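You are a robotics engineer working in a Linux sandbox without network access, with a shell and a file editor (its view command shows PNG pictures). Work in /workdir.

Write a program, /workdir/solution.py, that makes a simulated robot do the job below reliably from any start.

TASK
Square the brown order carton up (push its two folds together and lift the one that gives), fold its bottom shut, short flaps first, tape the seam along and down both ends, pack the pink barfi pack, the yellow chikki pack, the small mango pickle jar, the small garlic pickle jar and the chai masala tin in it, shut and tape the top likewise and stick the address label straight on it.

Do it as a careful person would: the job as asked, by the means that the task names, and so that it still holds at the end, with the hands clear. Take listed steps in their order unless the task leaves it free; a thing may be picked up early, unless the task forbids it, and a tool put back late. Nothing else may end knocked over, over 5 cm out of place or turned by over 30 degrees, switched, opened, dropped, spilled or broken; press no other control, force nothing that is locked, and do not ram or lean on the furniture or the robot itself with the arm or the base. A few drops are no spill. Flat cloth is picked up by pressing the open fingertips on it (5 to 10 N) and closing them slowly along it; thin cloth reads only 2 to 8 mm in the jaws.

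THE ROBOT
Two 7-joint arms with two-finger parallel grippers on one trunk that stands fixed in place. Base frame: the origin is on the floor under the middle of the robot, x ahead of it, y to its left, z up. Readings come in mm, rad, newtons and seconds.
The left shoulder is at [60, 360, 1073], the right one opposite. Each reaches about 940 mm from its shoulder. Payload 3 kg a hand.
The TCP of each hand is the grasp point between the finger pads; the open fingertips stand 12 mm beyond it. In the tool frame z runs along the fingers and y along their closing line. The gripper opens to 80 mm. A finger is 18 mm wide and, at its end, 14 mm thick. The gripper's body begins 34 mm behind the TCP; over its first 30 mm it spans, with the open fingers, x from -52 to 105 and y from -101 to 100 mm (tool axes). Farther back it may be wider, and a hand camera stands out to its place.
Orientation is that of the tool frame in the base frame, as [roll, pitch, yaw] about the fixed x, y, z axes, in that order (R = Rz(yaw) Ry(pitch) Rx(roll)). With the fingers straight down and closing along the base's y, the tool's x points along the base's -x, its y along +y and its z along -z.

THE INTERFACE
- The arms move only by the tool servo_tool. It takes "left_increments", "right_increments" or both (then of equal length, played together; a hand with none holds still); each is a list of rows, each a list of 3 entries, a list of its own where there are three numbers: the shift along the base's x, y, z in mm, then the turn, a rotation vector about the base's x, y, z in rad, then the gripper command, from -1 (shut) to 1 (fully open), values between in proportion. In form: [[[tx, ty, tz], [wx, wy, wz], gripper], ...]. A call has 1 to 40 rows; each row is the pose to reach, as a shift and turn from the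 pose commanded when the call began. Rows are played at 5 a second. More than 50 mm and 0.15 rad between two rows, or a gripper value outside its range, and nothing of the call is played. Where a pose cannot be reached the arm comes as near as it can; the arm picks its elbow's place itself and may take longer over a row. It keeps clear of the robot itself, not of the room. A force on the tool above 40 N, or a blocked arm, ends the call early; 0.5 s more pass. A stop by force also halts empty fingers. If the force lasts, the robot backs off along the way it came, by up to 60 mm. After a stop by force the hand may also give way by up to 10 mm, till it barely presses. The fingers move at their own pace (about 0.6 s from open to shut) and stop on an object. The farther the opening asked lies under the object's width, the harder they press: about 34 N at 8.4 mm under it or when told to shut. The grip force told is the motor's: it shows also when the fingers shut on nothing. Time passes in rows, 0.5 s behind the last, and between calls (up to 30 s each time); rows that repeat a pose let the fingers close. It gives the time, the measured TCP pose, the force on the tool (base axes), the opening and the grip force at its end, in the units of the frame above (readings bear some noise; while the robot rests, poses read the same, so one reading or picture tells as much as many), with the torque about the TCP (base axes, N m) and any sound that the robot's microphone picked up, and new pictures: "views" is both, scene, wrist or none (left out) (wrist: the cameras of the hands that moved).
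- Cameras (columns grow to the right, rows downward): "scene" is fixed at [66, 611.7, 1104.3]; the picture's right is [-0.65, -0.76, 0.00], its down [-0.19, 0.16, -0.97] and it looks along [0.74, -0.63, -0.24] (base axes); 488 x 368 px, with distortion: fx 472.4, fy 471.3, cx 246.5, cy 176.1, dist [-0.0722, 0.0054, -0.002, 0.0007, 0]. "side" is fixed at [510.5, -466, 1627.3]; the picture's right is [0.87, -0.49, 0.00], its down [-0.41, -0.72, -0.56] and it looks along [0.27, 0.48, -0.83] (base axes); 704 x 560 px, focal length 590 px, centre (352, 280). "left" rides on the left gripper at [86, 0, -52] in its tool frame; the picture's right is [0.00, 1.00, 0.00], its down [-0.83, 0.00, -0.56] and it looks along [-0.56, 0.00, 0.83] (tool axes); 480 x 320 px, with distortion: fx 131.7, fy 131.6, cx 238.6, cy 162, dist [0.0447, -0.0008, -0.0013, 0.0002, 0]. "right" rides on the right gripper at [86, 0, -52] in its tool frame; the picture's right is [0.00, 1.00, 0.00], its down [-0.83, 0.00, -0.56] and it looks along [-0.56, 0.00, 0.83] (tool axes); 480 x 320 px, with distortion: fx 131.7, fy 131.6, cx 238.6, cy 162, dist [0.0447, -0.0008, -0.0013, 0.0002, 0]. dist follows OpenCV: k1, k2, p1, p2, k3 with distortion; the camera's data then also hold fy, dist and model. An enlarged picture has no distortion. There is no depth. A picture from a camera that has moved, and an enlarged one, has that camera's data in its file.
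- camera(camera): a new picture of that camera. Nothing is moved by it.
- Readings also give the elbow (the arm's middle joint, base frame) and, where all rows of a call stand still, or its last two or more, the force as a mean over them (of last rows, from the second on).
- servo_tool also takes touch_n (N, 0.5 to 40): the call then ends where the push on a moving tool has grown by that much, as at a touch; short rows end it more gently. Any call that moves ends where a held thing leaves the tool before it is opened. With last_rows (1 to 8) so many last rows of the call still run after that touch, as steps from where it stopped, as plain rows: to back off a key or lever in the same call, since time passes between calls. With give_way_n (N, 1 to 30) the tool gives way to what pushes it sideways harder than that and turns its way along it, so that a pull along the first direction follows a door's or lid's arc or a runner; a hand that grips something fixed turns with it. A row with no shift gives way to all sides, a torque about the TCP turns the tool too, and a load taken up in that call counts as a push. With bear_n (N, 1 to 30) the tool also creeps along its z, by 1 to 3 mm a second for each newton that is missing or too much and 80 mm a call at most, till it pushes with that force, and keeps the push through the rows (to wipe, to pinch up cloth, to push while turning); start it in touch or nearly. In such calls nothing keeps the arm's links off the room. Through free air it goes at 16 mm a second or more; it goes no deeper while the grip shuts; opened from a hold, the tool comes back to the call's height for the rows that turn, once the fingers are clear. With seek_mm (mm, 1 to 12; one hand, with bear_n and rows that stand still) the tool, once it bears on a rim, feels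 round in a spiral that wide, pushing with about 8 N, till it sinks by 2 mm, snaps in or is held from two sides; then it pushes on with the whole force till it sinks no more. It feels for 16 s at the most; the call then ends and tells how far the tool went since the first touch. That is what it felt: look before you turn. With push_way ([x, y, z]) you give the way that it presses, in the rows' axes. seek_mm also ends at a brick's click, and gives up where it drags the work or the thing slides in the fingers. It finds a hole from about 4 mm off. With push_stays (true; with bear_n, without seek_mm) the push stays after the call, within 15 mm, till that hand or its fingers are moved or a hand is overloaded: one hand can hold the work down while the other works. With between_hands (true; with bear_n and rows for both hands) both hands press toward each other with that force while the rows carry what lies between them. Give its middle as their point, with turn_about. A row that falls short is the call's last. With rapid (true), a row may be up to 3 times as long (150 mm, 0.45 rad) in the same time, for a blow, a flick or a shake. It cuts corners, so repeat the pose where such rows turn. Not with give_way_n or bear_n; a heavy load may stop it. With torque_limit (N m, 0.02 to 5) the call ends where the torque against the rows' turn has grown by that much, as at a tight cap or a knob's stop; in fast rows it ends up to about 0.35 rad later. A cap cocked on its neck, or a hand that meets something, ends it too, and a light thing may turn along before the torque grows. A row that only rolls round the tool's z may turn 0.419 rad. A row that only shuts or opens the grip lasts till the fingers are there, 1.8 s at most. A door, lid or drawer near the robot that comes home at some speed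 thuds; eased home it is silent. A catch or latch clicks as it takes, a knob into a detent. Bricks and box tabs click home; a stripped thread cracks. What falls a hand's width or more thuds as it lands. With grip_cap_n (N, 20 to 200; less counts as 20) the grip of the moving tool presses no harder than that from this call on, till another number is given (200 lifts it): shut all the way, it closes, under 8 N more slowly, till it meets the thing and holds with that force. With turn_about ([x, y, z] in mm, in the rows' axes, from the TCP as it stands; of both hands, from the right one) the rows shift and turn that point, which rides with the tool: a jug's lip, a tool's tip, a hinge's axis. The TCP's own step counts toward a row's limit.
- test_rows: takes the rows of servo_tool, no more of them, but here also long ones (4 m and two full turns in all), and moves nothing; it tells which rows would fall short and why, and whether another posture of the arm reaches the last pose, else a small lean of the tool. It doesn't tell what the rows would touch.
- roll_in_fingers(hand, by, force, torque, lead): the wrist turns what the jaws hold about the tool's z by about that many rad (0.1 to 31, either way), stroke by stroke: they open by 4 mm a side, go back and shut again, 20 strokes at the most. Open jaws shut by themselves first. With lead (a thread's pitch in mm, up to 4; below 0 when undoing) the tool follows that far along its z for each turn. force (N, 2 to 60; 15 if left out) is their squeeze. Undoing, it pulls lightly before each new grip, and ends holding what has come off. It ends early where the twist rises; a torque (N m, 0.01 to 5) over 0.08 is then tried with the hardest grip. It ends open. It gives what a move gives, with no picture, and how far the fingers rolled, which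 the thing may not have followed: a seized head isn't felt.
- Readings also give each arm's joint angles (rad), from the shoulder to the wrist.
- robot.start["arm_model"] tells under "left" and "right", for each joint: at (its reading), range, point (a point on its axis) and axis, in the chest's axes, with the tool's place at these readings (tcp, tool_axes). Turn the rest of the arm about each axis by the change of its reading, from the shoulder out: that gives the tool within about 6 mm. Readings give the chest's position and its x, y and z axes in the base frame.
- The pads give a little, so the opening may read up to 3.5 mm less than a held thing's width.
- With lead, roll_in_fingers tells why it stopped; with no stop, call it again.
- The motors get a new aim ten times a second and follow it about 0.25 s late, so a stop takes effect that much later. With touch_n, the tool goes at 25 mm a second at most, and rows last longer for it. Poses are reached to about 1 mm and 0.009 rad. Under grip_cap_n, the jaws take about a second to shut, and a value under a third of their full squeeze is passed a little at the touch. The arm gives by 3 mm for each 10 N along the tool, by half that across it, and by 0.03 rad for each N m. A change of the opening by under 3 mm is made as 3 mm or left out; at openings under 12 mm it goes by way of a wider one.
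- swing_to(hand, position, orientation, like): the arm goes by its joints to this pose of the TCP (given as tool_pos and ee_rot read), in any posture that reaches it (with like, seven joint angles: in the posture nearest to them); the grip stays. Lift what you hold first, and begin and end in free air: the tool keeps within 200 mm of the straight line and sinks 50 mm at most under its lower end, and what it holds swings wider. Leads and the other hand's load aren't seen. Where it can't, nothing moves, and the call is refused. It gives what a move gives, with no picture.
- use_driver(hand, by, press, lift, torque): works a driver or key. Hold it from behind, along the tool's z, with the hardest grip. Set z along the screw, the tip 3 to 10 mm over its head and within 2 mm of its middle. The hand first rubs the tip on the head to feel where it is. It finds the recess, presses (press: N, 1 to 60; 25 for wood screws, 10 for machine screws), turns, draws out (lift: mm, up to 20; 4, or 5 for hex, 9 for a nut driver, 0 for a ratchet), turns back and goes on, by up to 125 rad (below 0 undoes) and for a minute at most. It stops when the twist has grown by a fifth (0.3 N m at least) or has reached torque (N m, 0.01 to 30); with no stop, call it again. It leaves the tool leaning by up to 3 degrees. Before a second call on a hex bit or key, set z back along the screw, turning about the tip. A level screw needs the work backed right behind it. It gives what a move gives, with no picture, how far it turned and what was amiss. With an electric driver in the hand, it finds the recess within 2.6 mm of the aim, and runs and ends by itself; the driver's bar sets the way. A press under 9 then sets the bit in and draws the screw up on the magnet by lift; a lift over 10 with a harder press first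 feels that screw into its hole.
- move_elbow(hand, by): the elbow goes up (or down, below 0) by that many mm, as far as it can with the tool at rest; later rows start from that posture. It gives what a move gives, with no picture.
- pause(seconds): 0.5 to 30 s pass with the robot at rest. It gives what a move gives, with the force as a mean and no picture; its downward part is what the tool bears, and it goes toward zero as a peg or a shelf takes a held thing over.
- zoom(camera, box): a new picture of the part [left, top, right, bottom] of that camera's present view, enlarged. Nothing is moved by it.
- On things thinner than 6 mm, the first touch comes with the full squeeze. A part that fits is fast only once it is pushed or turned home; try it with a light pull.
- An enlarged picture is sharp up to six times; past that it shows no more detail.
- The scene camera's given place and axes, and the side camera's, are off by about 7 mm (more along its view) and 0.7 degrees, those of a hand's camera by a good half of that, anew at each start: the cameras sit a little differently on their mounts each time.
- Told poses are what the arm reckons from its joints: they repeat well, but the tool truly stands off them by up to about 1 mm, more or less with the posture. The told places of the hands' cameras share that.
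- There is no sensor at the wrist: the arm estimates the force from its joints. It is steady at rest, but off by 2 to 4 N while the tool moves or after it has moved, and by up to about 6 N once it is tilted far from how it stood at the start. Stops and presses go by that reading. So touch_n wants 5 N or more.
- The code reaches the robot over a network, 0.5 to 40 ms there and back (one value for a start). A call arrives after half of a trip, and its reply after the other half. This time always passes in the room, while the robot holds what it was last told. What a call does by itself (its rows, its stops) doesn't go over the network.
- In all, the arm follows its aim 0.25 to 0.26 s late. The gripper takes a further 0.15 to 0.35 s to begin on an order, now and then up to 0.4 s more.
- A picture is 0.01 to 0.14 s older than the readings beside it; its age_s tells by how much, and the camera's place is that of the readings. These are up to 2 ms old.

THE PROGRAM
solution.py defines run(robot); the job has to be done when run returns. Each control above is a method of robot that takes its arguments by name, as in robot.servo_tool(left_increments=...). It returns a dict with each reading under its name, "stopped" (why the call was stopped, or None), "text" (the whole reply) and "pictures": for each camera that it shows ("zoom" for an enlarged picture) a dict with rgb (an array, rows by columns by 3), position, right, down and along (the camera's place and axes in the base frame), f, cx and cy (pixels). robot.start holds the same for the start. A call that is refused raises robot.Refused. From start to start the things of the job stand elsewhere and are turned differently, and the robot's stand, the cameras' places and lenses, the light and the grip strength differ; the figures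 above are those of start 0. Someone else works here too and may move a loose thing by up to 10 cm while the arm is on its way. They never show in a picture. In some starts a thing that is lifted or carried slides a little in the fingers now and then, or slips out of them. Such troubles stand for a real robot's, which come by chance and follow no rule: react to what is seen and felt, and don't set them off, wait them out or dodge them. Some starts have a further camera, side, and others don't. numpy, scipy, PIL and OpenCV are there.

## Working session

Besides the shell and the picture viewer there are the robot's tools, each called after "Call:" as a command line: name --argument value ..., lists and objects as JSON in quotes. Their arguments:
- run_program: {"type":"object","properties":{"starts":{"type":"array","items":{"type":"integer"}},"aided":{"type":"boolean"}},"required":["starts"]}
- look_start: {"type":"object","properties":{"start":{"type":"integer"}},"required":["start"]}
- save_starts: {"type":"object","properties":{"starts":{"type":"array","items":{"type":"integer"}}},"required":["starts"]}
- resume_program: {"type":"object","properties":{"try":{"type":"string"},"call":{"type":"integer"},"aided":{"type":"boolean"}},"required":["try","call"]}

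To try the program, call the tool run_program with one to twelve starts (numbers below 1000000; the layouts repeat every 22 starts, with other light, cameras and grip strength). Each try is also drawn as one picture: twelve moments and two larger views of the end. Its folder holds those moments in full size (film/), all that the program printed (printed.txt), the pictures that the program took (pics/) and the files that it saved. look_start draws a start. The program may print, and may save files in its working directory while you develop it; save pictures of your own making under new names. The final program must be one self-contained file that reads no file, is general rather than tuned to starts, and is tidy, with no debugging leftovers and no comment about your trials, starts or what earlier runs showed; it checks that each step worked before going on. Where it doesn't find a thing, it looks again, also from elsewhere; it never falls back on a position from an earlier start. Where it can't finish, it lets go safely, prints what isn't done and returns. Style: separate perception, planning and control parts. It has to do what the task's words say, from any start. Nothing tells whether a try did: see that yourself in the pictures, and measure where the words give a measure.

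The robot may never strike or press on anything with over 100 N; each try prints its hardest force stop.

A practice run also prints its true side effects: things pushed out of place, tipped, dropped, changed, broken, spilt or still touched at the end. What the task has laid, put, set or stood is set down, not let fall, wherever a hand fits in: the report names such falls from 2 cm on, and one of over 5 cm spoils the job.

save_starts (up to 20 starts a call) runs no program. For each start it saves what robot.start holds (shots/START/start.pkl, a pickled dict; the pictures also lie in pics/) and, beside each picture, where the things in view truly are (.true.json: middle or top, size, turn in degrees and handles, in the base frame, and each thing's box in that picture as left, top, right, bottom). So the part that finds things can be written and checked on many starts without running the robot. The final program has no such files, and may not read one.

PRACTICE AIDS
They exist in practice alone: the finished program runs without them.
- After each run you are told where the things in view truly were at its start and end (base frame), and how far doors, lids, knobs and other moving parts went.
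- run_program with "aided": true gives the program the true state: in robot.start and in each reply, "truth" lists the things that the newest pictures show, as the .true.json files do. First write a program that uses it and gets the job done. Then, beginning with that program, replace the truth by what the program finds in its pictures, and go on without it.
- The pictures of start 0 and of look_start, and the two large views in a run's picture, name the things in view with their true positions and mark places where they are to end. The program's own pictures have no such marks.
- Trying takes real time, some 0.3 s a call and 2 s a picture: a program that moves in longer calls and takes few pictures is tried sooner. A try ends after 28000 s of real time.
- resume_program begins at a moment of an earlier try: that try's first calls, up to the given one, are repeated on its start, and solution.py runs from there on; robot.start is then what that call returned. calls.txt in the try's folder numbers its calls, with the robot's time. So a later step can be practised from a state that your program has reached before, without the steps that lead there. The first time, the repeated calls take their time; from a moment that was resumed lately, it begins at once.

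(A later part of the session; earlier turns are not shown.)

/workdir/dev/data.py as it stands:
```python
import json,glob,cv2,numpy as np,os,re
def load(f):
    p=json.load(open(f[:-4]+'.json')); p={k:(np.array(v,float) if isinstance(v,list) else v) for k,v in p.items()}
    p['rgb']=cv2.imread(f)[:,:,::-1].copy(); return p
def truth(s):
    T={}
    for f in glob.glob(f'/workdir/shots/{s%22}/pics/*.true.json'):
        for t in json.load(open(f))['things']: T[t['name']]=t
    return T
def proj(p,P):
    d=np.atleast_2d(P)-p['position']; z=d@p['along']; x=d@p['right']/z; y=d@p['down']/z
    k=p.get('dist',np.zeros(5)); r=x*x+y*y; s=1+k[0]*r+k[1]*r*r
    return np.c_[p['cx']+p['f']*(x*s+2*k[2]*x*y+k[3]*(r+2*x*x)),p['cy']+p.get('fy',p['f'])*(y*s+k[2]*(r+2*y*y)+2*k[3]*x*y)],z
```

```bash
cd /workdir; cat src/f_job.py
```

```text
# ======================================================================= the job

LOW = TABLE + 250                   # goods are carried this high, just over the upright carton's flaps


class Job:
    """The steps of the job. Each ends with a check, and can be begun again after trouble."""

    def __init__(self, robot):
        self.arms = Arms(robot)
        self.goods, self.gun, self.label = job_things()
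        self.carton = None
        self.packing = []           # the goods that are still to be packed, each with its slot
        self.surveys = 0

    def steps(self):
        return [("find the things", self.survey), ("square the carton up", self.square_up),
                ("stand it on its top", self.stand_up), ("fold the bottom's short flaps", self.fold_short_flaps),
                ("turn it to the work place", self.swing_round), ("fold the bottom's long flaps", self.fold_long_flaps),
                ("tape the bottom", self.tape), ("turn it upright", self.turn_upright), ("pack the goods", self.pack),
                ("fold the top's short flaps", self.fold_short_flaps), ("fold the top's long flaps", self.fold_long_flaps),
                ("tape the top", self.tape), ("stick the label on", self.stick_label)]

    def things(self, but=None):
        """What stands on the table besides the carton."""
        standing = [thing for thing, _ in self.packing] + [self.gun, self.label, feeder_under(self.label)]
        return [thing for thing in standing if thing is not but]

    def survey(self):
        views = []
        self.surveys += 1
        for station in survey_stations(30 * (self.surveys - 1)):
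            self.arms.play([station], hold=2)
            views += [self.arms.view(hand) for hand in HANDS]
        self.carton = calibrate(views, [self.arms.cameras[hand] for hand in HANDS])
        if self.carton is None:
            raise Trouble("the flat carton isn't to be seen")
        areas = [(thing, Place(760, 280, 0), (230, 190, 84)) for thing in self.goods]
        areas += [(self.gun, Place(780, -470, 0), (180, 180, 40)), (self.label, Place(850, -280, 0), (180, 180, 45))]
        for thing, around, spans in areas:
            thing.place = find_thing(views, thing, around, spans)
            if thing.place is None:
                raise Trouble(f"the {thing.name} isn't to be seen")
        self.packing = plan_packing(self.goods)

    def look(self, hands=HANDS, **expected):
        """Measures the carton, which is expected to have changed as given."""
        self.carton, views = replace(self.carton, **expected), []
        for station in carton_views(self.carton):
            self.arms.travel({hand: station[hand] for hand in hands}, hold=2)
            views += [self.arms.view(hand) for hand in hands]
            found = find_carton(views, self.carton)
            if found:
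                self.carton = found
                return
        raise Trouble("the carton isn't as expected")

    def locate(self, thing, hand):
        """Measures a thing from close by; follows it if it was moved, and looks from higher if it isn't there."""
        higher = 0
        for _ in range(5):
            views = []
            for pose in thing_views(thing, higher):
                self.arms.travel({hand: pose}, LOW, hold=2)
                views.append(self.arms.view(hand))
            place = find_thing(views, thing, thing.place, (120 + higher, 120 + higher, 48))
            moved = place is None or place.off(thing.place) > 25
            thing.place = place or thing.place
            if not moved:
                return
            higher = 0 if place else higher + 50
        raise Trouble(f"the {thing.name} isn't to be seen")

    def drag(self, target, height):
        """Slides the flat or the shut carton to a place, with the fingertips pressed on it."""
        arms, start = self.arms, self.carton.place
        axes = DOWN if self.carton.stance is LYING else CAMERA_RIGHT
        arms.rest("left")
        arms.travel({"right": start.pose((0, 0, height + 30), axes, 80, TIPS)})
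        arms.go("right", start.pose((0, 0, height + 1), axes, about=TIPS), step=6)
        arms.bear("right", 20, *(place.pose((0, 0, height), axes, about=TIPS) for place in drag_way(start, target)))
        self.look(place=target)

    def square_up(self):
        arms = self.arms
        place, slide = plan_squaring(self.carton, self.things(), may_drag=self.carton.skew < 10)
        if place is not self.carton.place:
            self.drag(place, 2 * BOARD)
            place, slide = plan_squaring(self.carton, self.things(), may_drag=False)
        base, start = base_of(self.carton), np.clip(self.carton.skew, 2, 75)
        slid, left = base.shifted(0, -slide), base.axes[:, 1]
        arms.travel({hand: pose.raised(60) for hand, pose in folds_pushed(base, start, 24).items()})
        arms.play([folds_pushed(base, start, 24), folds_pushed(base, start, 16)], step=15)
        arms.play([folds_pushed(base, start)], step=3, hold=2)
        middle = max(40, start)
        arms.play([folds_pushed(base, angle) for angle in np.linspace(start, middle, 9)], step=8, hold=2)
        arms.play([folds_pushed(slid, angle) for angle in np.linspace(middle, 78, 9)], step=8, hold=2)
        arms.play([{**folds_pushed(slid, angle), "right": wall_pushed(slid, angle, below)}
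                   for angle, below in ((83, 12), (90, 14))], step=6)
        # The right hand holds the carton square while the left one goes to its upper wall.
        arms.go("right", wall_pushed(slid, 90, 45), step=6)
        arms.go("right", wall_pushed(slid, 90, 60), step=3, hold=2)
        low = arms.aim["left"]
        arms.go("left", low.shifted(15 * left + 8 * Z), low.shifted(20 * left + 80 * Z),
                replace(low.shifted(20 * left + 200 * Z), axes=slid.axes @ CAMERA_LEFT),
                upper_wall_led(slid, 90, -15), step=25)
        arms.go("left", upper_wall_led(slid, 90), step=4, hold=2)
        arms.go("right", *(arms.aim["right"].shifted(-out * left + up * Z) for out, up in ((10, 10), (100, 60))), step=20)
        # The folds spring back, so they are taken past square and kept there a while.
        arms.go("left", *(upper_wall_led(slid, angle) for angle in (95, 100, 110, 120, 126, 131)), step=10, hold=2)
        arms.wait(30)
        arms.go("left", *(upper_wall_led(slid, angle) for angle in (126, 120, 110, 100, 90)),
                upper_wall_led(slid, 90, -15), step=10)
        self.look(place=slid, skew=89)
        if abs(self.carton.skew - 90) > 8:
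            raise Trouble("the carton doesn't stay square")

    def quarter_turn(self, target, grip):
        """Takes the carton between both hands and tips it a quarter turn, away from the robot."""
        arms = self.arms

        def station(*args):
            return clamp(self.carton, target, grip, *args)

        def squeeze():
            return (arms.force("left") - arms.force("right")) @ self.carton.place.axes[:, 1] / 2

        arms.travel(station(0, 24, 70))
        arms.play([station(0, 18, 10), station(0, 14, 0)], step=15, hold=2)
        loose = squeeze()
        arms.play([station(0)], step=3, hold=2)
        if squeeze() - loose < 5:
            raise Trouble("the hands didn't get hold of the carton")
        arms.play([station(share, 0, 12) for share in np.linspace(0, 1, 10)], step=12, turn=5, hold=1)
        arms.play([station(1)], step=3, hold=1)
        arms.play([station(1, 14, 0), station(1, 18, 10), station(1, 24, 70)], step=10)

    def stand_up(self):
        target = plan_standing(self.carton, self.things())
        self.quarter_turn(target, STAND_GRIP)
        self.look(place=target.shifted(yaw=-90), stance=STANDING)

    def turn_upright(self):
        target = plan_work_place(True, self.things())
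        if self.carton.stance is STANDING:
            self.quarter_turn(self.carton.place.toward(target, 0.5), FLIP_GRIPS[0])
            self.look(place=self.carton.place.toward(target, 0.5), stance=ON_END)
        self.quarter_turn(target, FLIP_GRIPS[1])
        self.look(place=target, stance=STANDING, upper=np.zeros(4), lower=90)

    def lead_flap(self, hand, pose_at, side, end):
        """Sets the fingertips on a flap's edge and leads it round to an angle."""
        start = self.carton.upper[side]
        self.arms.travel({hand: pose_at(self.carton, side, start).raised(25)})
        self.arms.go(hand, pose_at(self.carton, side, start), step=4, hold=2)
        self.arms.go(hand, *(pose_at(self.carton, side, angle) for angle in range(0, end + 1, 5) if angle > start), step=8)

    def fold_short_flaps(self):
        """They spring back, so each is pressed well into the carton for a while."""
        for side, hand, idle in ((FAR, "right", "left"), (NEAR, "left", "right")):
            if self.carton.upper[side] < 45:
                self.arms.rest(idle)
                self.lead_flap(hand, on_short_flap, side, 120)
                self.arms.wait(20)
                self.arms.go(hand, self.arms.aim[hand].raised(90), step=15)
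                self.look(upper=self.carton.with_flap(side, 70).upper)
        if min(self.carton.upper[[FAR, NEAR]]) < 45:
            raise Trouble("a short flap doesn't stay down")

    def swing_round(self):
        """Draws the carton by a long flap to where its seam can be taped."""
        arms, carton = self.arms, self.carton
        target = plan_work_place(False, self.things(), drift=20)
        arms.rest("left")
        arms.travel({"right": pinching(carton, carton.place).raised(45).opened(32)})
        arms.go("right", pinching(carton, carton.place), step=12, hold=1)
        arms.grip("right", 0)
        arms.go("right", *(pinching(carton, carton.place.toward(target, share)).raised(1) for share in np.linspace(0, 1, 10)),
                step=10, turn=4.5, hold=2)
        arms.go("right", pinching(carton, target), step=3, hold=1)
        arms.grip("right", 32)
        self.look(place=target)
        if self.carton.place.off(target) > 18:
            raise Trouble("the carton didn't follow")

    def fold_long_flaps(self):
        arms = self.arms
        if self.carton.upper[LEFT] < 30:
            holding = self.carton.place.pose((0, -52, self.carton.rim + 0.5), CAMERA_RIGHT, 80, TIPS)
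            arms.rest("left")
            arms.travel({"right": holding.raised(63)}, step=25)
            arms.go("right", holding, step=6, hold=1)
            self.lead_flap("left", on_long_flap, LEFT, 60)
            arms.go("right", holding.raised(118), step=15)
            self.finish_long_flap("left", LEFT)
        if self.carton.upper[RIGHT] < 30:
            arms.rest("left")
            self.lead_flap("right", on_long_flap, RIGHT, 60)
            self.finish_long_flap("right", RIGHT)
        if min(self.carton.upper[[LEFT, RIGHT]]) < 30:
            raise Trouble("a long flap doesn't stay over the short ones")

    def finish_long_flap(self, hand, side):
        self.arms.go(hand, *(on_long_flap(self.carton, side, angle) for angle in (70, 80, 90)), step=8)
        self.arms.wait(10)
        self.arms.go(hand, *(on_long_flap(self.carton, side, angle) for angle in (70, 50, 40)),
                     on_long_flap(self.carton, side, 35).raised(40), step=15)
        self.look(upper=np.maximum(self.carton.with_flap(side, 48).upper, (85, -90, 85, -90)))

    def hold_down(self, pose):
        """The left hand presses the long flaps shut, and stays."""
        self.arms.go("left", pose.raised(2), step=8)
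        self.arms.bear("left", 25, push_stays=True)

    def tape(self):
        arms = self.arms
        pressing = self.carton.place.pose((-80, 0, self.carton.top), DOWN, 80, TIPS)
        arms.rest("right")
        arms.travel({"left": pressing.raised(80)})
        self.hold_down(pressing)
        self.look(["right"], upper=np.full(4, 90.0))
        grasp = self.take_gun()
        self.tape_far_end()
        self.tape_seam()
        self.tape_near_end()
        self.release_seam()
        arms.go("right", taping(self.carton, -170, 60, 130), taping(self.carton, -100, 100, 130), step=25)
        self.put_gun_back(grasp)
        self.look()
        if min(self.carton.upper[[LEFT, RIGHT]]) < 80:
            raise Trouble("the tape doesn't hold the seam")

    def take_gun(self):
        self.locate(self.gun, "right")
        grasp = gun_grasp(self.gun)
        self.arms.travel({"right": grasp.raised(70)}, LOW)
        self.arms.go("right", grasp, step=12, hold=1)
        if abs(self.arms.grip("right", 0) - self.gun_width()) > 4:
            raise Trouble("the tape gun isn't in the hand")
        self.arms.go("right", grasp.raised(250).opened(0), step=20)
        return grasp

    def gun_width(self):
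        return np.ptp(self.gun.shape[0][:, 1])

    def put_gun_back(self, grasp):
        arms = self.arms
        arms.go("right", replace(grasp, point=vec(650, -400, 1100), width=0), step=30)
        arms.go("right", grasp.raised(200).opened(0), grasp.raised(20).opened(0), step=25)
        arms.go("right", grasp.opened(0), step=4, hold=1)
        arms.grip("right", grasp.width)
        arms.go("right", grasp.raised(70), step=20)

    def roll(self, *spots, step=5):
        """Leads the gun's roller through spots: along the seam, over the top, and the gun's angle."""
        self.arms.go("right", *(taping(self.carton, *spot) for spot in spots), step=step, hold=1)

    def twist(self):
        return self.arms.torque("right") @ self.carton.place.axes[:, 1]

    def tape_far_end(self):
        arms, carton = self.arms, self.carton
        arms.go("right", taping(carton, 150, 60, 85).shifted(-150 * carton.place.axes[:, 1]), step=30)
        arms.go("right", taping(carton, 150, 40, 85), taping(carton, 146, -52, 70), step=25, hold=2)
        x = arms.feel("right", lambda x: taping(carton, x, -52, 70), range(138, 105, -3), lambda: -self.twist(), 0.85)
        arms.heard = ""
        self.roll((x, -10, 70))
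        if "rip" not in arms.heard:
            raise Trouble("the tape didn't take on the far end")
        self.roll((x + 3, -4, 70), (133, 4, 72), (131, 12, 75), (123, 15, 80), (116, 17, 85), (116, 17, 85))

    def tape_seam(self):
        arms, carton = self.arms, self.carton
        z = arms.feel("right", lambda z: taping(carton, 116, z, 85), np.arange(11, -8, -1.5), lambda: arms.force("right")[2], 7.5)
        self.roll((35, z, 85), step=8)
        self.release_seam()
        self.roll((0, z - 1.5, 115), (-115, z - 2.5, 120), step=8)

    def release_seam(self):
        """The left hand leaves the carton to the side."""
        held, left = self.arms.aim["left"], self.carton.place.axes[:, 1]
        self.arms.go("left", held.raised(25), held.shifted(60 * left + 55 * Z), held.shifted(200 * left + 95 * Z), step=20)
        self.arms.lift(["left"], 0)

    def tape_near_end(self):
        arms, carton = self.arms, self.carton
        pressing = carton.place.pose((30, 60, carton.top + 4), rot(X, -25) @ CAMERA_LEFT, 80, TIPS)
        arms.go("left", pressing.shifted(carton.place.axes @ (0, 140, 85)), pressing.raised(35), step=25)
        self.hold_down(pressing)
        self.roll((-122, 8, 130), (-131, 7, 140), (-137, 0, 155), (-139, -12, 160), (-139, -12, 160))
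        x = arms.feel("right", lambda x: taping(carton, x, -12, 160), range(-132, -105, 2), self.twist, 0.55)
        self.roll((x, -60, 160))
        arms.heard = ""
        for angle in (145, 135, 130, 125, 120):
            self.roll((x - max(0, 130 - angle) * 0.4, -60, angle))
            if "snap" in arms.heard:
                break
        else:
            raise Trouble("the tape wasn't cut")
        self.roll((-170, -65, 150), (-190, -40, 160), step=10)

    def pack(self):
        while self.packing:
            thing, slot = self.packing[0]
            self.arms.rest("right")
            self.take(thing, slot.lean)
            self.set_in(thing, slot)
            self.look()
            self.check_packed(thing, slot)
            del self.packing[0]

    def take(self, thing, lean):
        """Picks one of the goods up, leaning as its slot asks; a far pack is first brought nearer."""
        others = self.things(but=thing)
        self.locate(thing, "left")
        grasp = plan_grasp(thing, others, (lean,) if thing.is_round else (0, 15, 22, 30, 36))
        if grasp[2] != lean:
            stopover = plan_stopover(thing, grasp, others)
            self.pick(thing, grasping(thing, *grasp))
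            down = grasping(thing, stopover, *grasp[1:])
            self.arms.go("left", down.raised(60).opened(0), down.raised(8).opened(0), step=25)
            self.arms.go("left", down.opened(0), step=4, hold=1)
            self.arms.grip("left", down.width)
            thing.place = stopover
            self.locate(thing, "left")
            grasp = plan_grasp(thing, others, (lean,))
        self.pick(thing, grasping(thing, *grasp))

    def pick(self, thing, pose):
        self.arms.travel({"left": pose.raised(60)}, TABLE + 130)
        self.arms.go("left", pose, step=12, hold=1)
        if abs(self.arms.grip("left", 0, grip_cap_n=20) - thing.size[1]) > 5:
            raise Trouble(f"the {thing.name} isn't in the hand")
        self.arms.go("left", pose.raised(60).opened(0), step=20)

    def set_in(self, thing, slot):
        arms, carton = self.arms, self.carton
        z = grip_height(thing) + (2 * BOARD if slot.x else BOARD + 1)
        way = slot.way_in(carton)
        arms.travel({"left": way[0]}, LOW, step=30)
        arms.go("left", *way[1:], slot.pose(carton, slot.x, z + 12), step=12)
        arms.go("left", slot.pose(carton, slot.x, z), step=4, hold=1)
        arms.grip("left", thing.size[1] + 12)
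        if slot.x:
            self.push_to_end(thing, slot, z)
        arms.go("left", slot.pose(carton, 0, 100), way[0], step=20)

    def push_to_end(self, thing, slot, z):
        """The shut fingers get behind the thing and push it on; where the hand fills the carton, they open."""
        arms, carton, way = self.arms, self.carton, np.sign(slot.x)
        arms.go("left", slot.pose(carton, slot.x, z + 24), step=10)
        arms.grip("left", 0)
        arms.go("left", *(slot.pose(carton, -29 * way, height, roll=15 * way) for height in (z + 24, z + 2)), step=8, hold=1)
        arms.go("left", slot.pose(carton, -5 * way, z), slot.pose(carton, slot.x, z), step=6, hold=1)
        widest = 2 * (HALF_LONG - thing.size[1] - 2 - abs(slot.x) - 14)
        arms.go("left", *(slot.pose(carton, slot.x, z, width) for width in np.linspace(12, widest, 6)), hold=2)
        arms.go("left", slot.pose(carton, slot.x / 2, z + 5, 30), step=6)

    def check_packed(self, thing, slot):
        place = self.carton.place
        self.arms.travel({"left": looking(place.world((0, 0, 0)), place.yaw - 90, 0, 370)}, hold=2)
        x = np.sign(slot.x) * (HALF_LONG - thing.size[1] / 2)
        found = find_packed([self.arms.view("left")], thing, place.shifted(x, slot.y, 90))
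        if found is None:
            raise Trouble(f"the {thing.name} isn't in the carton")
        thing.place = found

    def stick_label(self):
        arms = self.arms
        target = plan_labelling(self.carton, self.label, self.things(but=self.label))
        if target is not self.carton.place:
            self.drag(target, self.carton.top)
        arms.rest("left")
        self.locate(self.label, "right")
        grasp, along = label_grasp(self.label), self.label.place.axes[:, 0]
        arms.travel({"right": grasp.shifted(-45 * grasp.axes[:, 2])}, step=30)
        arms.go("right", grasp, step=10, hold=1)
        arms.grip("right", 0)
        held = arms.aim["right"]
        arms.go("right", held.shifted(10 * Z - 15 * along), held.shifted(70 * Z - 25 * along), step=6)
        self.lay_label()
        self.smooth_label()
        self.look()

    def lay_label(self):
        """The label's free end comes down first, and the rest is laid after it."""
        def at(x, z, pitch, width=None):
            return label_held(self.carton.place, (x, LABEL_ASIDE, self.carton.top + z), pitch, width)

        self.arms.travel({"right": at(0, 130, 45)}, TABLE + 260, step=20, turn=5)
        self.arms.go("right", at(2, 86, 45), at(0, 75, 45), at(-15, 55, 47), at(-30, 30, 50), at(-34, 20, 60),
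                     at(-37, 16, 62), step=5, turn=4, hold=2)
        self.arms.grip("right", 12)
        self.arms.go("right", at(-52, 16, 62), at(-77, 16, 62), step=4)
        self.arms.go("right", at(-87, 100, 62), step=15)

    def smooth_label(self):
        """The fingertips press on the label's middle and open, strip by strip."""
        arms = self.arms
        poses = [self.carton.place.pose((8, LABEL_ASIDE + y, self.carton.top), CAMERA_RIGHT, 0, TIPS) for y in (9, -9, 27, -27)]
        arms.travel({"right": poses[0].raised(15)}, TABLE + 200)
        for pose in poses:
            arms.go("right", pose.raised(12), hold=3)
            arms.go("right", pose.raised(-3), step=4, hold=1)
            arms.go("right", *(pose.raised(-3).opened(width) for width in (20, 40, 60, 80)), hold=2)
            arms.go("right", pose.raised(12).opened(80), step=8)

    def let_go(self):
        """Brings both hands clear of everything."""
        for hand in HANDS:
            aim = self.arms.aim[hand]
            self.arms.grip(hand, min(80, self.arms.width(hand) + 14))
            self.arms.go(hand, aim.shifted(-20 * aim.axes[:, 2]).opened(None), step=10)
        self.arms.rest(*HANDS)


def run(robot):
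    job = Job(robot)
    steps = job.steps()
    for index, (name, step) in enumerate(steps):
        try:
            step()
        except Trouble as trouble:
            print(f"Could not {name}: {trouble}")
            job.let_go()
            return
    job.arms.rest(*HANDS)
```

```bash
cd /workdir; cat dev/harness.py dev/build.py dev/pv.py
```

```text
# ---- dev harness
import pickle, time as _time, traceback
np.set_printoptions(precision=1, suppress=True, linewidth=250)
_CLS={c.__name__:c for c in (Pose,Place,Carton,Thing,Camera,Slot)}
_CONST={'LYING':LYING,'STANDING':STANDING,'ON_END':ON_END}
def freeze(o,seen):
    for k,v in _CONST.items():
        if o is v: return ('@const',k)
    if type(o).__name__ in _CLS:
        if isinstance(o,Thing):
            if id(o) in seen: return ('@ref',id(o))
            seen.add(id(o))
        return ('@obj',type(o).__name__,id(o),{k:freeze(v,seen) for k,v in o.__dict__.items()})
    if isinstance(o,(list,tuple)): return ('@'+type(o).__name__,[freeze(v,seen) for v in o])
    if isinstance(o,dict): return {k:freeze(v,seen) for k,v in o.items()}
    return o
def thaw(o,seen):
    if isinstance(o,dict): return {k:thaw(v,seen) for k,v in o.items()}
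    if isinstance(o,tuple):
        if o[0]=='@const': return _CONST[o[1]]
        if o[0]=='@ref': return seen[o[1]]
        if o[0]=='@obj':
            x=object.__new__(_CLS[o[1]]); seen[o[2]]=x; x.__dict__.update(thaw(o[3],seen)); return x
        return (list if o[0]=='@list' else tuple)(thaw(v,seen) for v in o[1])
    return o
def LOG(*a):
    with open('log.txt','a') as f: print(*a,file=f)
def DUMP(name,o):
    with open(name,'ab') as f: pickle.dump(o,f)
class Spy:
    def __init__(s,r): s.r=r; s.n=0; s.start=r.start; s.t=0; s.T={}; s.Refused=r.Refused
    def __getattr__(s,k):
        def call(**kw):
            r=getattr(s.r,k)(**kw); s.n+=1; s.t=r.get('time_s',s.t)
            if k in('camera','zoom'):
                T=r.get('truth') or []; T=T['things'] if isinstance(T,dict) else T
                for p in r['pictures'].values(): p['call']=s.n; p['T']={t['name']:t for t in T}; s.T.update(p['T'])
                return r
            st=[f.name for f in traceback.extract_stack() if f.name not in('call','play','go','<module>','run','attempt','wrapped')][-3:]
            o=f"#{s.n} t{s.t:.0f} {'>'.join(st[-2:])}"
            for h in HANDS:
                if h+'_increments' in kw or k!='servo_tool':
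                    o+=f" {h[0]}{np.array(r[h+'_tool_pos'])} F{np.array(r[h+'_force'])} w{r[h+'_width']}"
                    if h=='right' and 15<r['right_width']<36 and r['right_grasp_force']>10: o+=f" M{r['right_wrist_torque']}"
            ex=[l for l in r['text'].split('\n') if not l.startswith(('time_s','left_','right_','chest','stops so far')) and 'joints allow' not in l]
            LOG(o,' '.join(ex)[:260]); DUMP('q.pk',(s.n,st,r['left_joint angles'],r['right_joint angles']))
            return r
        return call
_View=View.__init__
def _vi(s,picture,camera): _View(s,picture,camera); s.call=picture.get('call'); s.T=picture.get('T',{})
View.__init__=_vi
def tcarton(T):
    o=[]
    for n,t in T.items():
        n=n.replace('brown order carton','C')
        if n=='C': o.append(f"C{t['centre']}y{t['yaw']}t{t['tilt']}")
        elif n=='C inside': o.append(f"in{t['top']}y{t['yaw']}")
        elif 'now' in t and abs(t['now'])>1.5: o.append(f"{''.join(w[0] if i!=1 else w[:2] for i,w in enumerate(n[2:].split()))}={t['now']:.0f}")
    return ' '.join(o)
def fmt(o):
    if isinstance(o,Place): return f"({o.x:.1f},{o.y:.1f},{o.yaw:.1f})"
    if isinstance(o,Carton): return f"{fmt(o.place)} skew{o.skew:.1f} {np.asarray(o.upper)}"
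    if isinstance(o,Thing): return o.name
    if isinstance(o,(tuple,list)): return '['+' '.join(map(fmt,o))+']'
    return str(o)
def watch(name):
    f=globals()[name]
    def wrapped(*a,**k):
        t0=_time.process_time(); cams=[(v.call,v.camera.mount.copy(),v.camera.cast) for v in a[0]] if name[:4] in('find','cali') else None
        before=freeze(list(a[1:]),set()); r=f(*a,**k); dt=_time.process_time()-t0
        if cams:
            T={}
            for v in a[0]: T.update(v.T)
            DUMP('seen.pk',(name,cams,before,freeze(r,set()),T)); tr=''
            if name in('find_carton','calibrate'): tr=tcarton(T)
            elif isinstance(a[1],Thing): tr=' '.join(f"{t.get('centre')}y{t.get('yaw')}t{t.get('tilt')}" for n,t in T.items() if a[1].name in n)
            LOG(f"  {name} {fmt(a[1]) if isinstance(a[1],Thing) else ''} -> {fmt(r)} | {tr} | pics {[c[0] for c in cams][-4:]} {dt:.1f}s")
        else: LOG(f"  {name} -> {fmt(r)} {dt:.1f}s")
        return r
    globals()[name]=wrapped
for _n in [n for n in list(globals()) if n.startswith(('plan_','find_')) and n!='find_edges']+['calibrate']: watch(_n)
class Stop(BaseException): pass
_run=run; _Job=Job
def run(robot):
    spy=Spy(robot)
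    class J(_Job):
        def __init__(s,r):
            _Job.__init__(s,r); s.first=0
            if RESUME:
                spy.n,s.first,d,a=pickle.loads(RESUME); seen={}; s.__dict__.update(thaw(d,seen)); s.arms.__dict__.update(thaw(a,seen))
        def mark(s,i):
            seen=set(); DUMP('state.pk',(spy.n,i,freeze({k:v for k,v in s.__dict__.items() if k not in('arms','first')},seen),freeze({k:v for k,v in s.arms.__dict__.items() if k not in('robot','reply')},seen)))
        def steps(s):
            def wrap_(i,name,f):
                def g():
                    if i>=UNTIL: raise Stop()
                    s.index=i; s.mark(i); LOG(f'== {i} {name} #{spy.n} t{spy.t:.0f}')
                    try: f()
                    except Trouble as t:
                        LOG('!!',t)
                        if HALT: print('TROUBLE',name,spy.n,t); raise Stop()
                        raise
                return g
            return [(n,wrap_(i,n,f)) for i,(n,f) in enumerate(_Job.steps(s))][s.first:]
        def take(s,*a): s.mark(s.index); LOG(f'== {s.index} take #{spy.n}'); return _Job.take(s,*a)
    made=[]
    globals()['Job']=lambda r:(made.append(J(r)),made[0])[1]
    try: _run(spy)
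    except Stop:
        if getattr(made[0],'index',0)==UNTIL-1: made[0].mark(UNTIL)
    LOG(f'== end #{spy.n} t{spy.t:.0f}')
# build.py [final | until=N halt=0/1 resume=RUN:CALL]
import sys,glob,pickle
src=''.join(open(f).read() for f in sorted(glob.glob('/workdir/src/[a-z]_*.py')))
if 'final' not in sys.argv:
    o=dict(a.split('=') for a in sys.argv[1:]); st=None
    if 'resume' in o:
        r,n=o['resume'].split(':'); d=glob.glob(f'/workdir/runs/{r}*')[0]; f=open(d+'/state.pk','rb')
        while True:
            try: x=pickle.load(f)
            except EOFError: break
            if x[0]==int(n): st=x
        print(d,st[:2]); st=pickle.dumps(st)
    src+=f"\nRESUME={st!r}\nUNTIL={o.get('until',99)}\nHALT={o.get('halt',1)}\n"+open('/workdir/dev/harness.py').read()
open('/workdir/solution.py','w').write(src); compile(src,'solution.py','exec')
from data import *
import time,pickle
RESUME=None; UNTIL=99; HALT=1
exec(''.join(open(f).read() for f in sorted(glob.glob('/workdir/src/[a-z]_*.py'))))
_h=open('/workdir/dev/harness.py').read(); exec(_h[:_h.index('def LOG')]+_h[_h.index('def tcarton'):_h.index('def watch')])
np.set_printoptions(precision=1,suppress=True,linewidth=200)
def draw(view,parts,inside='card',outside='table',k=2,reach=3,spacing=9):
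    im=cv2.resize(view.rgb[:,:,::-1].astype(np.uint8),None,fx=k,fy=k,interpolation=cv2.INTER_CUBIC)
    w,px,n=outline(view,parts,spacing)
    if len(px):
        o,f=find_edges(view,px,n,inside,outside,reach)
        for p,nn,oo,ff in zip(px,n,o,f):
            q=((p+.5)*k-.5); cv2.circle(im,tuple(int(x*16) for x in q),16,(0,255,0) if ff else (0,0,255),-1,cv2.LINE_AA,4)
            if ff: cv2.line(im,tuple(int(x*16) for x in q),tuple(int(x*16) for x in q+nn*oo*k*5),(255,255,255),1,cv2.LINE_AA,4)
    return im
def sheet(ims,cols):
    H=max(i.shape[0] for i in ims); W=max(i.shape[1] for i in ims)
    ims=[np.pad(i,((0,H-i.shape[0]),(0,W-i.shape[1]),(0,0))) for i in ims]; ims+=[np.zeros((H,W,3),np.uint8)]*(-len(ims)%cols)
    cv2.imwrite('/tmp/a.png',np.vstack([np.hstack(ims[i:i+cols]) for i in range(0,len(ims),cols)]))
def loadall(f):
    o=[]
    if not os.path.exists(f): return o
    with open(f,'rb') as h:
        while True:
            try: o.append(pickle.load(h))
            except EOFError: return o
def seen(d,names=None):
    """yields name, views, args, result, truth of each perception call of a run"""
    calls=[int(l.split()[0]) for l in open(d+'/calls.txt') if l.split()[-1] in('camera','zoom')]
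    files=sorted((f for f in glob.glob(d+'/pics/*.png') if not f.split('/')[-1].startswith('000')),key=lambda f:int(f.split('/')[-1].split('_')[0]))
    F=dict(zip(calls[::-1],files[::-1]))
    for name,cams,a,r,T in loadall(d+'/seen.pk'):
        if names and name not in names: continue
        views=[]; C={}
        for call,mount,cast in cams:
            f=F[call]; h=f.split('_')[-1][:-4]
            if h not in C: C[h]=Camera(); C[h].mount=mount; C[h].cast=cast
            v=View(load(f),C[h]); v.call=call; views.append(v)
        yield name,views,thaw(a,{}),thaw(r,{}),T
```

```bash
cd /workdir; awk '/== 5/,0' runs/064_start2/log.txt | cut -c1-250; echo; awk '/== 5/,0' runs/064_start0/log.txt | cut -c1-250
```

```text
== 5 fold the bottom's long flaps #86 t249
#87 t252 rest>travel l[ 520.1  300.7 1079.9] F[-3.1 -0.6 -0.6] w0.0 
#88 t255 fold_long_flaps>travel r[ 673.9 -110.6 1001.5] F[ 0.8 -0.5  1.5] w80.0 
#89 t258 g>fold_long_flaps r[ 674.5 -110.4  938.4] F[0.4 0.4 1.4] w80.0 
#90 t260 lead_flap>travel l[ 724.1   25.9 1047.4] F[-0.6  2.3 -2. ] w79.5 
#91 t263 fold_long_flaps>lead_flap l[ 724.1   26.4 1023.6] F[-1.5  2.3  0.6] w79.5 
#92 t266 fold_long_flaps>lead_flap l[697.5 -45.6 989.1] F[-1.6  0.7  2.1] w79.5 
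#93 t268 g>fold_long_flaps r[ 673.5 -110.3 1056. ] F[-0.3 -0.1 -0.1] w80.0 
#94 t270 fold_long_flaps>finish_long_flap l[696.  -47.9 946.8] F[-1.2 -1.3  3.7] w79.3 
#95 t280 finish_long_flap>wait l[696.  -47.8 946.3] F[-1.2 -1.2  3. ] w79.3 r[ 673.5 -110.3 1055.7] F[-0.3 -0.1  0. ] w80.0 
#96 t282 fold_long_flaps>finish_long_flap l[ 707.2  -18.6 1050.5] F[-0.9  2.4 -2.4] w79.5 
#97 t283 travel>lift l[ 707.2  -18.7 1059.3] F[-1.1  0.2 -2.8] w79.5 r[ 673.4 -110.3 1059.8] F[ 0.3 -0.8 -0.1] w80.0 
#98 t285 look>travel l[ 659.4   67.2 1188.1] F[-1.5  0.4 -0.2] w79.5 r[ 713.1 -190.8 1187.2] F[ 1.2 -1.   0.4] w80.0 
  find_carton  -> (690.8,-62.3,-20.4) skew91.4 [90.3 55.  85.   5. ] | C[659.0, -143.0, 876.0]y-20.0t90 in[689.0, -62.0, 921.0]y-20.0 bbof=51 lbof=86 rbof=89 bwa=92 lwa=88 rwa=88 | pics [99, 100] 0.6s
#101 t288 rest>travel l[ 519.9  300.2 1080.7] F[-1.5  1.3 -0.8] w79.5 
#102 t290 lead_flap>travel r[ 662.3 -140.4 1048. ] F[ 1.6 -2.  -0.3] w80.0 
#103 t292 fold_long_flaps>lead_flap r[ 662.6 -140.4 1027.2] F[-0.3 -1.4  8.5] w80.0 
#104 t295 fold_long_flaps>lead_flap r[686.1 -76.4 985.5] F[ 1.6 -1.1 -0.6] w80.0 
#105 t296 fold_long_flaps>finish_long_flap r[686.8 -74.8 944.4] F[ 1.2 -0.2  2.8] w80.0 
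#106 t307 finish_long_flap>wait l[ 519.8  300.2 1080.1] F[-2.4  0.2 -0.9] w79.5 r[686.7 -74.9 944.3] F[ 1.2 -0.3  2.5] w80.0 
#107 t309 fold_long_flaps>finish_long_flap r[ 676.7 -102.1 1050.4] F[ 1.6 -0.2  0.4] w80.0 
#108 t310 travel>lift l[ 519.9  300.2 1080.1] F[-1.9  1.4 -0.2] w79.5 r[ 676.7 -101.6 1059.1] F[ 1.2 -0.7 -0.5] w80.0 
#109 t313 look>travel l[ 658.8   66.1 1163.9] F[-2.3  0.3 -1. ] w79.5 r[ 711.6 -191.1 1163.6] F[0.2 0.  1. ] w80.0 
  find_carton  -> (691.1,-60.7,-20.9) skew90.2 [44.8 55.  95.7 10. ] | C[660.0, -142.0, 876.0]y-20.0t90 in[691.0, -61.0, 921.0]y-20.0 fbof=7 bbof=49 lbof=86 rbof=88 bwa=91 lwa=89 rwa=89 | pics [110, 111] 0.7s
!! a long flap doesn't stay over the short ones
== end #111 t313

== 5 fold the bottom's long flaps #86 t244
#87 t247 rest>travel l[ 519.8  300.5 1080. ] F[ 1.2 -1.6 -0.9] w0.0 
#88 t250 fold_long_flaps>travel r[ 672.  -112.1 1001.8] F[-1.5 -1.  -1.5] w79.6 
#89 t253 g>fold_long_flaps r[ 672.5 -112.3  939. ] F[-0.3 -3.  -2.1] w79.6 
#90 t255 lead_flap>travel l[ 723.2   23.7 1046.6] F[ 3.   1.9 -3. ] w79.8 
#91 t258 fold_long_flaps>lead_flap l[ 723.8   23.7 1025.1] F[0.  1.6 3. ] w79.6 
#92 t260 fold_long_flaps>lead_flap l[697.9 -46.5 990.1] F[ 1.7 -0.3  3. ] w80.0 
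#93 t263 g>fold_long_flaps r[ 672.3 -112.5 1056.5] F[-0.3 -1.  -3.6] w79.6 
#94 t264 fold_long_flaps>finish_long_flap l[697.1 -48.9 946.4] F[ 1.2 -0.5  2.5] w79.8 
#95 t275 finish_long_flap>wait l[697.1 -48.8 946.2] F[ 1.3 -0.2  1.9] w79.8 r[ 672.5 -112.6 1056.4] F[-0.5 -1.2 -3.3] w79.6 
#96 t277 fold_long_flaps>finish_long_flap l[ 706.7  -22.  1051.4] F[ 1.7 -1.1 -1.7] w79.8 
#97 t278 travel>lift l[ 706.7  -22.3 1060.2] F[ 2.6  0.  -2.2] w79.8 r[ 672.6 -112.7 1060.6] F[ 0.3 -1.8 -3. ] w79.6 
#98 t280 look>travel l[ 658.7   64.7 1188.6] F[-0.3  0.2 -3.4] w79.8 r[ 710.6 -192.3 1187.9] F[-0.9 -2.  -1.1] w79.6 
  find_carton  -> (689.9,-62.3,-21.3) skew91.0 [85. 50. 81.  0.] | C[657.0, -142.0, 876.0]y-21.0t90 in[688.0, -61.0, 921.0]y-21.0 bbof=51 lbof=86 rbof=89 bwa=92 lwa=88 rwa=88 | pics [99, 100] 0.7s
#101 t283 rest>travel l[ 520.5  300.1 1080.4] F[-1.2 -1.2 -2.3] w79.8 
#102 t284 lead_flap>travel r[ 656.7 -146.6 1048.6] F[-0.7 -1.5 -2.7] w79.6 
#103 t287 fold_long_flaps>lead_flap r[ 656.8 -146.5 1024.7] F[-2.4 -1.   1.9] w79.6 
#104 t290 fold_long_flaps>lead_flap r[685.4 -75.6 990.2] F[-1.7  1.   3.8] w79.6 
#105 t291 fold_long_flaps>finish_long_flap r[685.5 -73.4 946.4] F[-0.5 -0.3  1.8] w79.6 
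#106 t302 finish_long_flap>wait l[ 520.4  300.3 1080.4] F[-2.2 -1.  -1.9] w79.8 r[685.5 -73.6 946. ] F[-0.2 -0.6  1.1] w79.6 
#107 t304 fold_long_flaps>finish_long_flap r[ 674.8 -101.5 1050.5] F[ 0.7 -1.4 -2.3] w79.6 
#108 t305 travel>lift l[ 520.5  300.3 1080.4] F[-0.8 -1.  -1.4] w79.8 r[ 674.9 -101.7 1060.3] F[-0.3 -1.4 -3.5] w79.6 
#109 t308 look>travel l[ 658.3   65.6 1163.8] F[ 0.   0.9 -2.6] w79.8 r[ 710.1 -190.6 1163.4] F[-1.  -0.6 -1.7] w79.6 
  find_carton  -> (689.1,-61.8,-22.1) skew89.7 [86.2 50.  85.  50. ] | C[658.0, -142.0, 876.0]y-21.0t90 in[689.0, -61.0, 921.0]y-21.0 bbof=50 fbof=52 lbof=88 rbof=88 bwa=90 lwa=90 rwa=90 | pics [110, 111] 0.6s
== 6 tape the bottom #111 t308
#112 t311 rest>travel r[ 519.9 -379.4 1080.3] F[-1.8 -0.9 -2.2] w79.6 
#113 t313 tape>travel l[ 615.6  -31.8 1022.4] F[-0.6 -0.9 -1.5] w79.8 
#114 t316 tape>hold_down l[615.7 -32.1 949.2] F[ 0.6 -0.3  6.3] w79.4 
#115 t317 hold_down>bear l[615.8 -33.2 940.8] F[-8.4  2.4 25.9] w78.7 
#116 t320 look>travel r[ 708.5 -189.1 1111.9] F[ 0.5 -1.6 -3.1] w79.6 
  find_carton  -> (689.4,-59.6,-20.6) skew90.1 [90. 90. 90. 90.] | C[658.0, -143.0, 876.0]y-21.0t90 in[689.0, -62.0, 921.0]y-21.0 lbof=90 lwa=90 bbof=90 fbof=90 bwa=90 rbof=90 | pics [117] 0.3s
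#118 t325 locate>travel r[ 837.  -455.   982.8] F[-1.5  0.9 -1.2] w79.6 
#120 t326 travel>lift r[ 836.4 -455.7  989.2] F[-1.7  1.1 -1.6] w79.6 
#121 t328 locate>travel r[ 858.7 -454.7  990.2] F[ 0.5 -1.1 -1.3] w79.6 right hand out of reach, approached as far as the arm can: row 9 (row 9: the arm is stretched; short by 4.0 mm and 0.14 rad)
!! a pose is out of reach
== end #121 t328
```

```bash
cd /workdir; for s in 5 11; do awk '/== 5/,0' runs/064_start$s/log.txt | grep -v rest | tail -14 | cut -c1-250; echo; done; ls runs/064_start2; cat dev/mont.py
```

```text
#97 t279 travel>lift l[ 707.5  -20.  1059.2] F[-2.9 -0.6 -0.5] w79.9 r[ 674.3 -111.5 1059.8] F[-0.8 -0.7  0. ] w79.9 
#98 t281 look>travel l[ 659.9   66.7 1188.1] F[-2.8 -1.   0.4] w79.9 r[ 712.7 -191.4 1187.7] F[-0.4 -1.9  0.1] w79.9 
  find_carton  -> (691.4,-60.8,-20.9) skew91.7 [85. 50. 90.  5.] | C[659.0, -141.0, 876.0]y-21.0t90 in[690.0, -59.0, 921.0]y-21.0 bbof=51 lbof=86 rbof=89 bwa=92 lwa=88 rwa=88 | pics [99, 100] 0.7s
#102 t285 lead_flap>travel r[ 662.4 -139.  1048.1] F[-1.2 -0.5  1.3] w79.9 
#103 t288 fold_long_flaps>lead_flap r[ 662.4 -138.6 1027.3] F[-0.7  0.9  8.3] w79.9 
#104 t290 fold_long_flaps>lead_flap r[686.8 -74.8 986.5] F[-0.4 -0.3  1.3] w79.9 
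#105 t292 fold_long_flaps>finish_long_flap r[687.1 -73.5 944.3] F[ 0.4 -0.1  2.5] w79.9 
#106 t303 finish_long_flap>wait l[ 519.7  299.8 1080.2] F[-1.6 -0.6 -0.2] w79.9 r[687.1 -73.6 944.3] F[ 0.5 -0.4  2. ] w79.9 
#107 t305 fold_long_flaps>finish_long_flap r[ 677.2 -100.2 1051. ] F[0.1 0.2 1. ] w79.9 
#108 t306 travel>lift l[ 520.1  299.9 1080. ] F[-1.5 -0.7 -0.8] w79.9 r[ 676.6 -100.2 1060.6] F[-0.7 -0.3  0.6] w79.9 
#109 t308 look>travel l[ 659.3   67.  1163.6] F[-2.2  0.6 -1.7] w79.9 r[ 711.5 -189.4 1163.6] F[-0.3 -1.   0.5] w79.9 
  find_carton  -> (691.3,-58.7,-21.1) skew90.6 [84. 50. 90. 10.] | C[660.0, -139.0, 876.0]y-21.0t90 in[691.0, -58.0, 921.0]y-21.0 fbof=6 bbof=50 lbof=86 rbof=88 bwa=91 lwa=89 rwa=89 | pics [110, 111] 0.7s
!! a long flap doesn't stay over the short ones
== end #111 t308

#97 t280 travel>lift l[ 707.7  -20.9 1060.1] F[1.2 0.3 2.1] w80.0 r[ 674.5 -111.7 1059.8] F[ 0.   1.2 -1.8] w80.0 
#98 t283 look>travel l[ 659.9   65.5 1188.1] F[ 0.5  0.1 -1.3] w80.0 r[ 712.6 -191.9 1187.3] F[ 1.9  1.6 -0.3] w80.0 
  find_carton  -> (691.1,-61.4,-20.6) skew91.8 [85.  55.  84.1  5. ] | C[658.0, -142.0, 876.0]y-20.0t90 in[689.0, -61.0, 921.0]y-20.0 bbof=51 lbof=86 rbof=89 bwa=92 lwa=88 rwa=88 | pics [99, 100] 0.7s
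#102 t287 lead_flap>travel r[ 661.3 -139.3 1047.3] F[-0.1  2.6 -1.5] w80.0 
#103 t290 fold_long_flaps>lead_flap r[ 662.2 -138.9 1027.4] F[-1.4  0.1  9.3] w80.0 
#104 t292 fold_long_flaps>lead_flap r[685.8 -75.8 985.5] F[-0.8  0.7  0. ] w80.0 
#105 t294 fold_long_flaps>finish_long_flap r[685.9 -73.9 943.7] F[0.9 1.6 2.5] w80.0 
#106 t305 finish_long_flap>wait l[ 519.7  300.3 1080.3] F[ 1.   0.1 -2.2] w80.0 r[685.8 -73.7 943.9] F[1.1 2.  1.6] w80.0 
#107 t307 fold_long_flaps>finish_long_flap r[ 676.4 -100.8 1049.7] F[ 1.3  0.6 -2. ] w80.0 
#108 t308 travel>lift l[ 519.8  300.2 1080.2] F[3.1 0.8 0. ] w80.0 r[ 676.4 -100.6 1059.5] F[ 0.3  1.  -0.2] w80.0 
#109 t310 look>travel l[ 658.9   66.8 1163.7] F[1.4 2.2 1.3] w80.0 r[ 710.8 -189.9 1163.5] F[-0.6  4.  -2.2] w80.0 
  find_carton  -> (691.5,-59.2,-21.0) skew90.6 [57.9 50.  75.  10. ] | C[660.0, -140.0, 876.0]y-21.0t90 in[690.0, -59.0, 921.0]y-21.0 fbof=7 bbof=49 lbof=86 rbof=88 bwa=91 lwa=89 rwa=89 | pics [110, 111] 0.6s
!! a long flap doesn't stay over the short ones
== end #111 t310

calls.txt
film
film.png
log.txt
pics
printed.txt
q.pk
seen.pk
solution.py
state.pk
import sys,glob,cv2,numpy as np
# usage: mont.py run cols width pattern/indices
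run=sorted(glob.glob('/workdir/runs/*'))[-1] if sys.argv[1]=='-' else glob.glob(f'/workdir/runs/{sys.argv[1]}*')[0]
cols=int(sys.argv[2]); W=int(sys.argv[3])
fs=sorted(f for f in glob.glob(run+'/pics/*.png') if not f.split('/')[-1].startswith('000'))
if len(sys.argv)>4:
    a=sys.argv[4]
    if a.startswith('film'): 
        fs=sorted(glob.glob(run+'/film/*.*g')); 
        if len(sys.argv)>5: fs=[fs[int(i)] for i in sys.argv[5].split(',')]
    elif ':' in a: fs=eval(f'fs[{a}]')
    elif a[0].isalpha(): fs=[f for f in fs if a in f.split('/')[-1]]
    else: fs=[fs[int(i)] for i in a.split(',')]
ims=[]
for f in fs:
    im=cv2.imread(f); im=cv2.resize(im,(W,int(W*im.shape[0]/im.shape[1])),interpolation=cv2.INTER_AREA if W<im.shape[1] else cv2.INTER_CUBIC)
    cv2.putText(im,f.split('/')[-1][:-4],(3,14),0,.5,(0,255,255),1); ims.append(im)
rows=[]
for i in range(0,len(ims),cols):
    r=ims[i:i+cols]; H=max(x.shape[0] for x in r)
    r=[np.pad(x,((0,H-x.shape[0]),(0,0),(0,0))) for x in r]+[np.zeros((H,W,3),np.uint8)]*(cols-len(r))
    rows.append(np.hstack(r))
cv2.imwrite('/tmp/a.png',np.vstack(rows)); print(run,len(fs))
```

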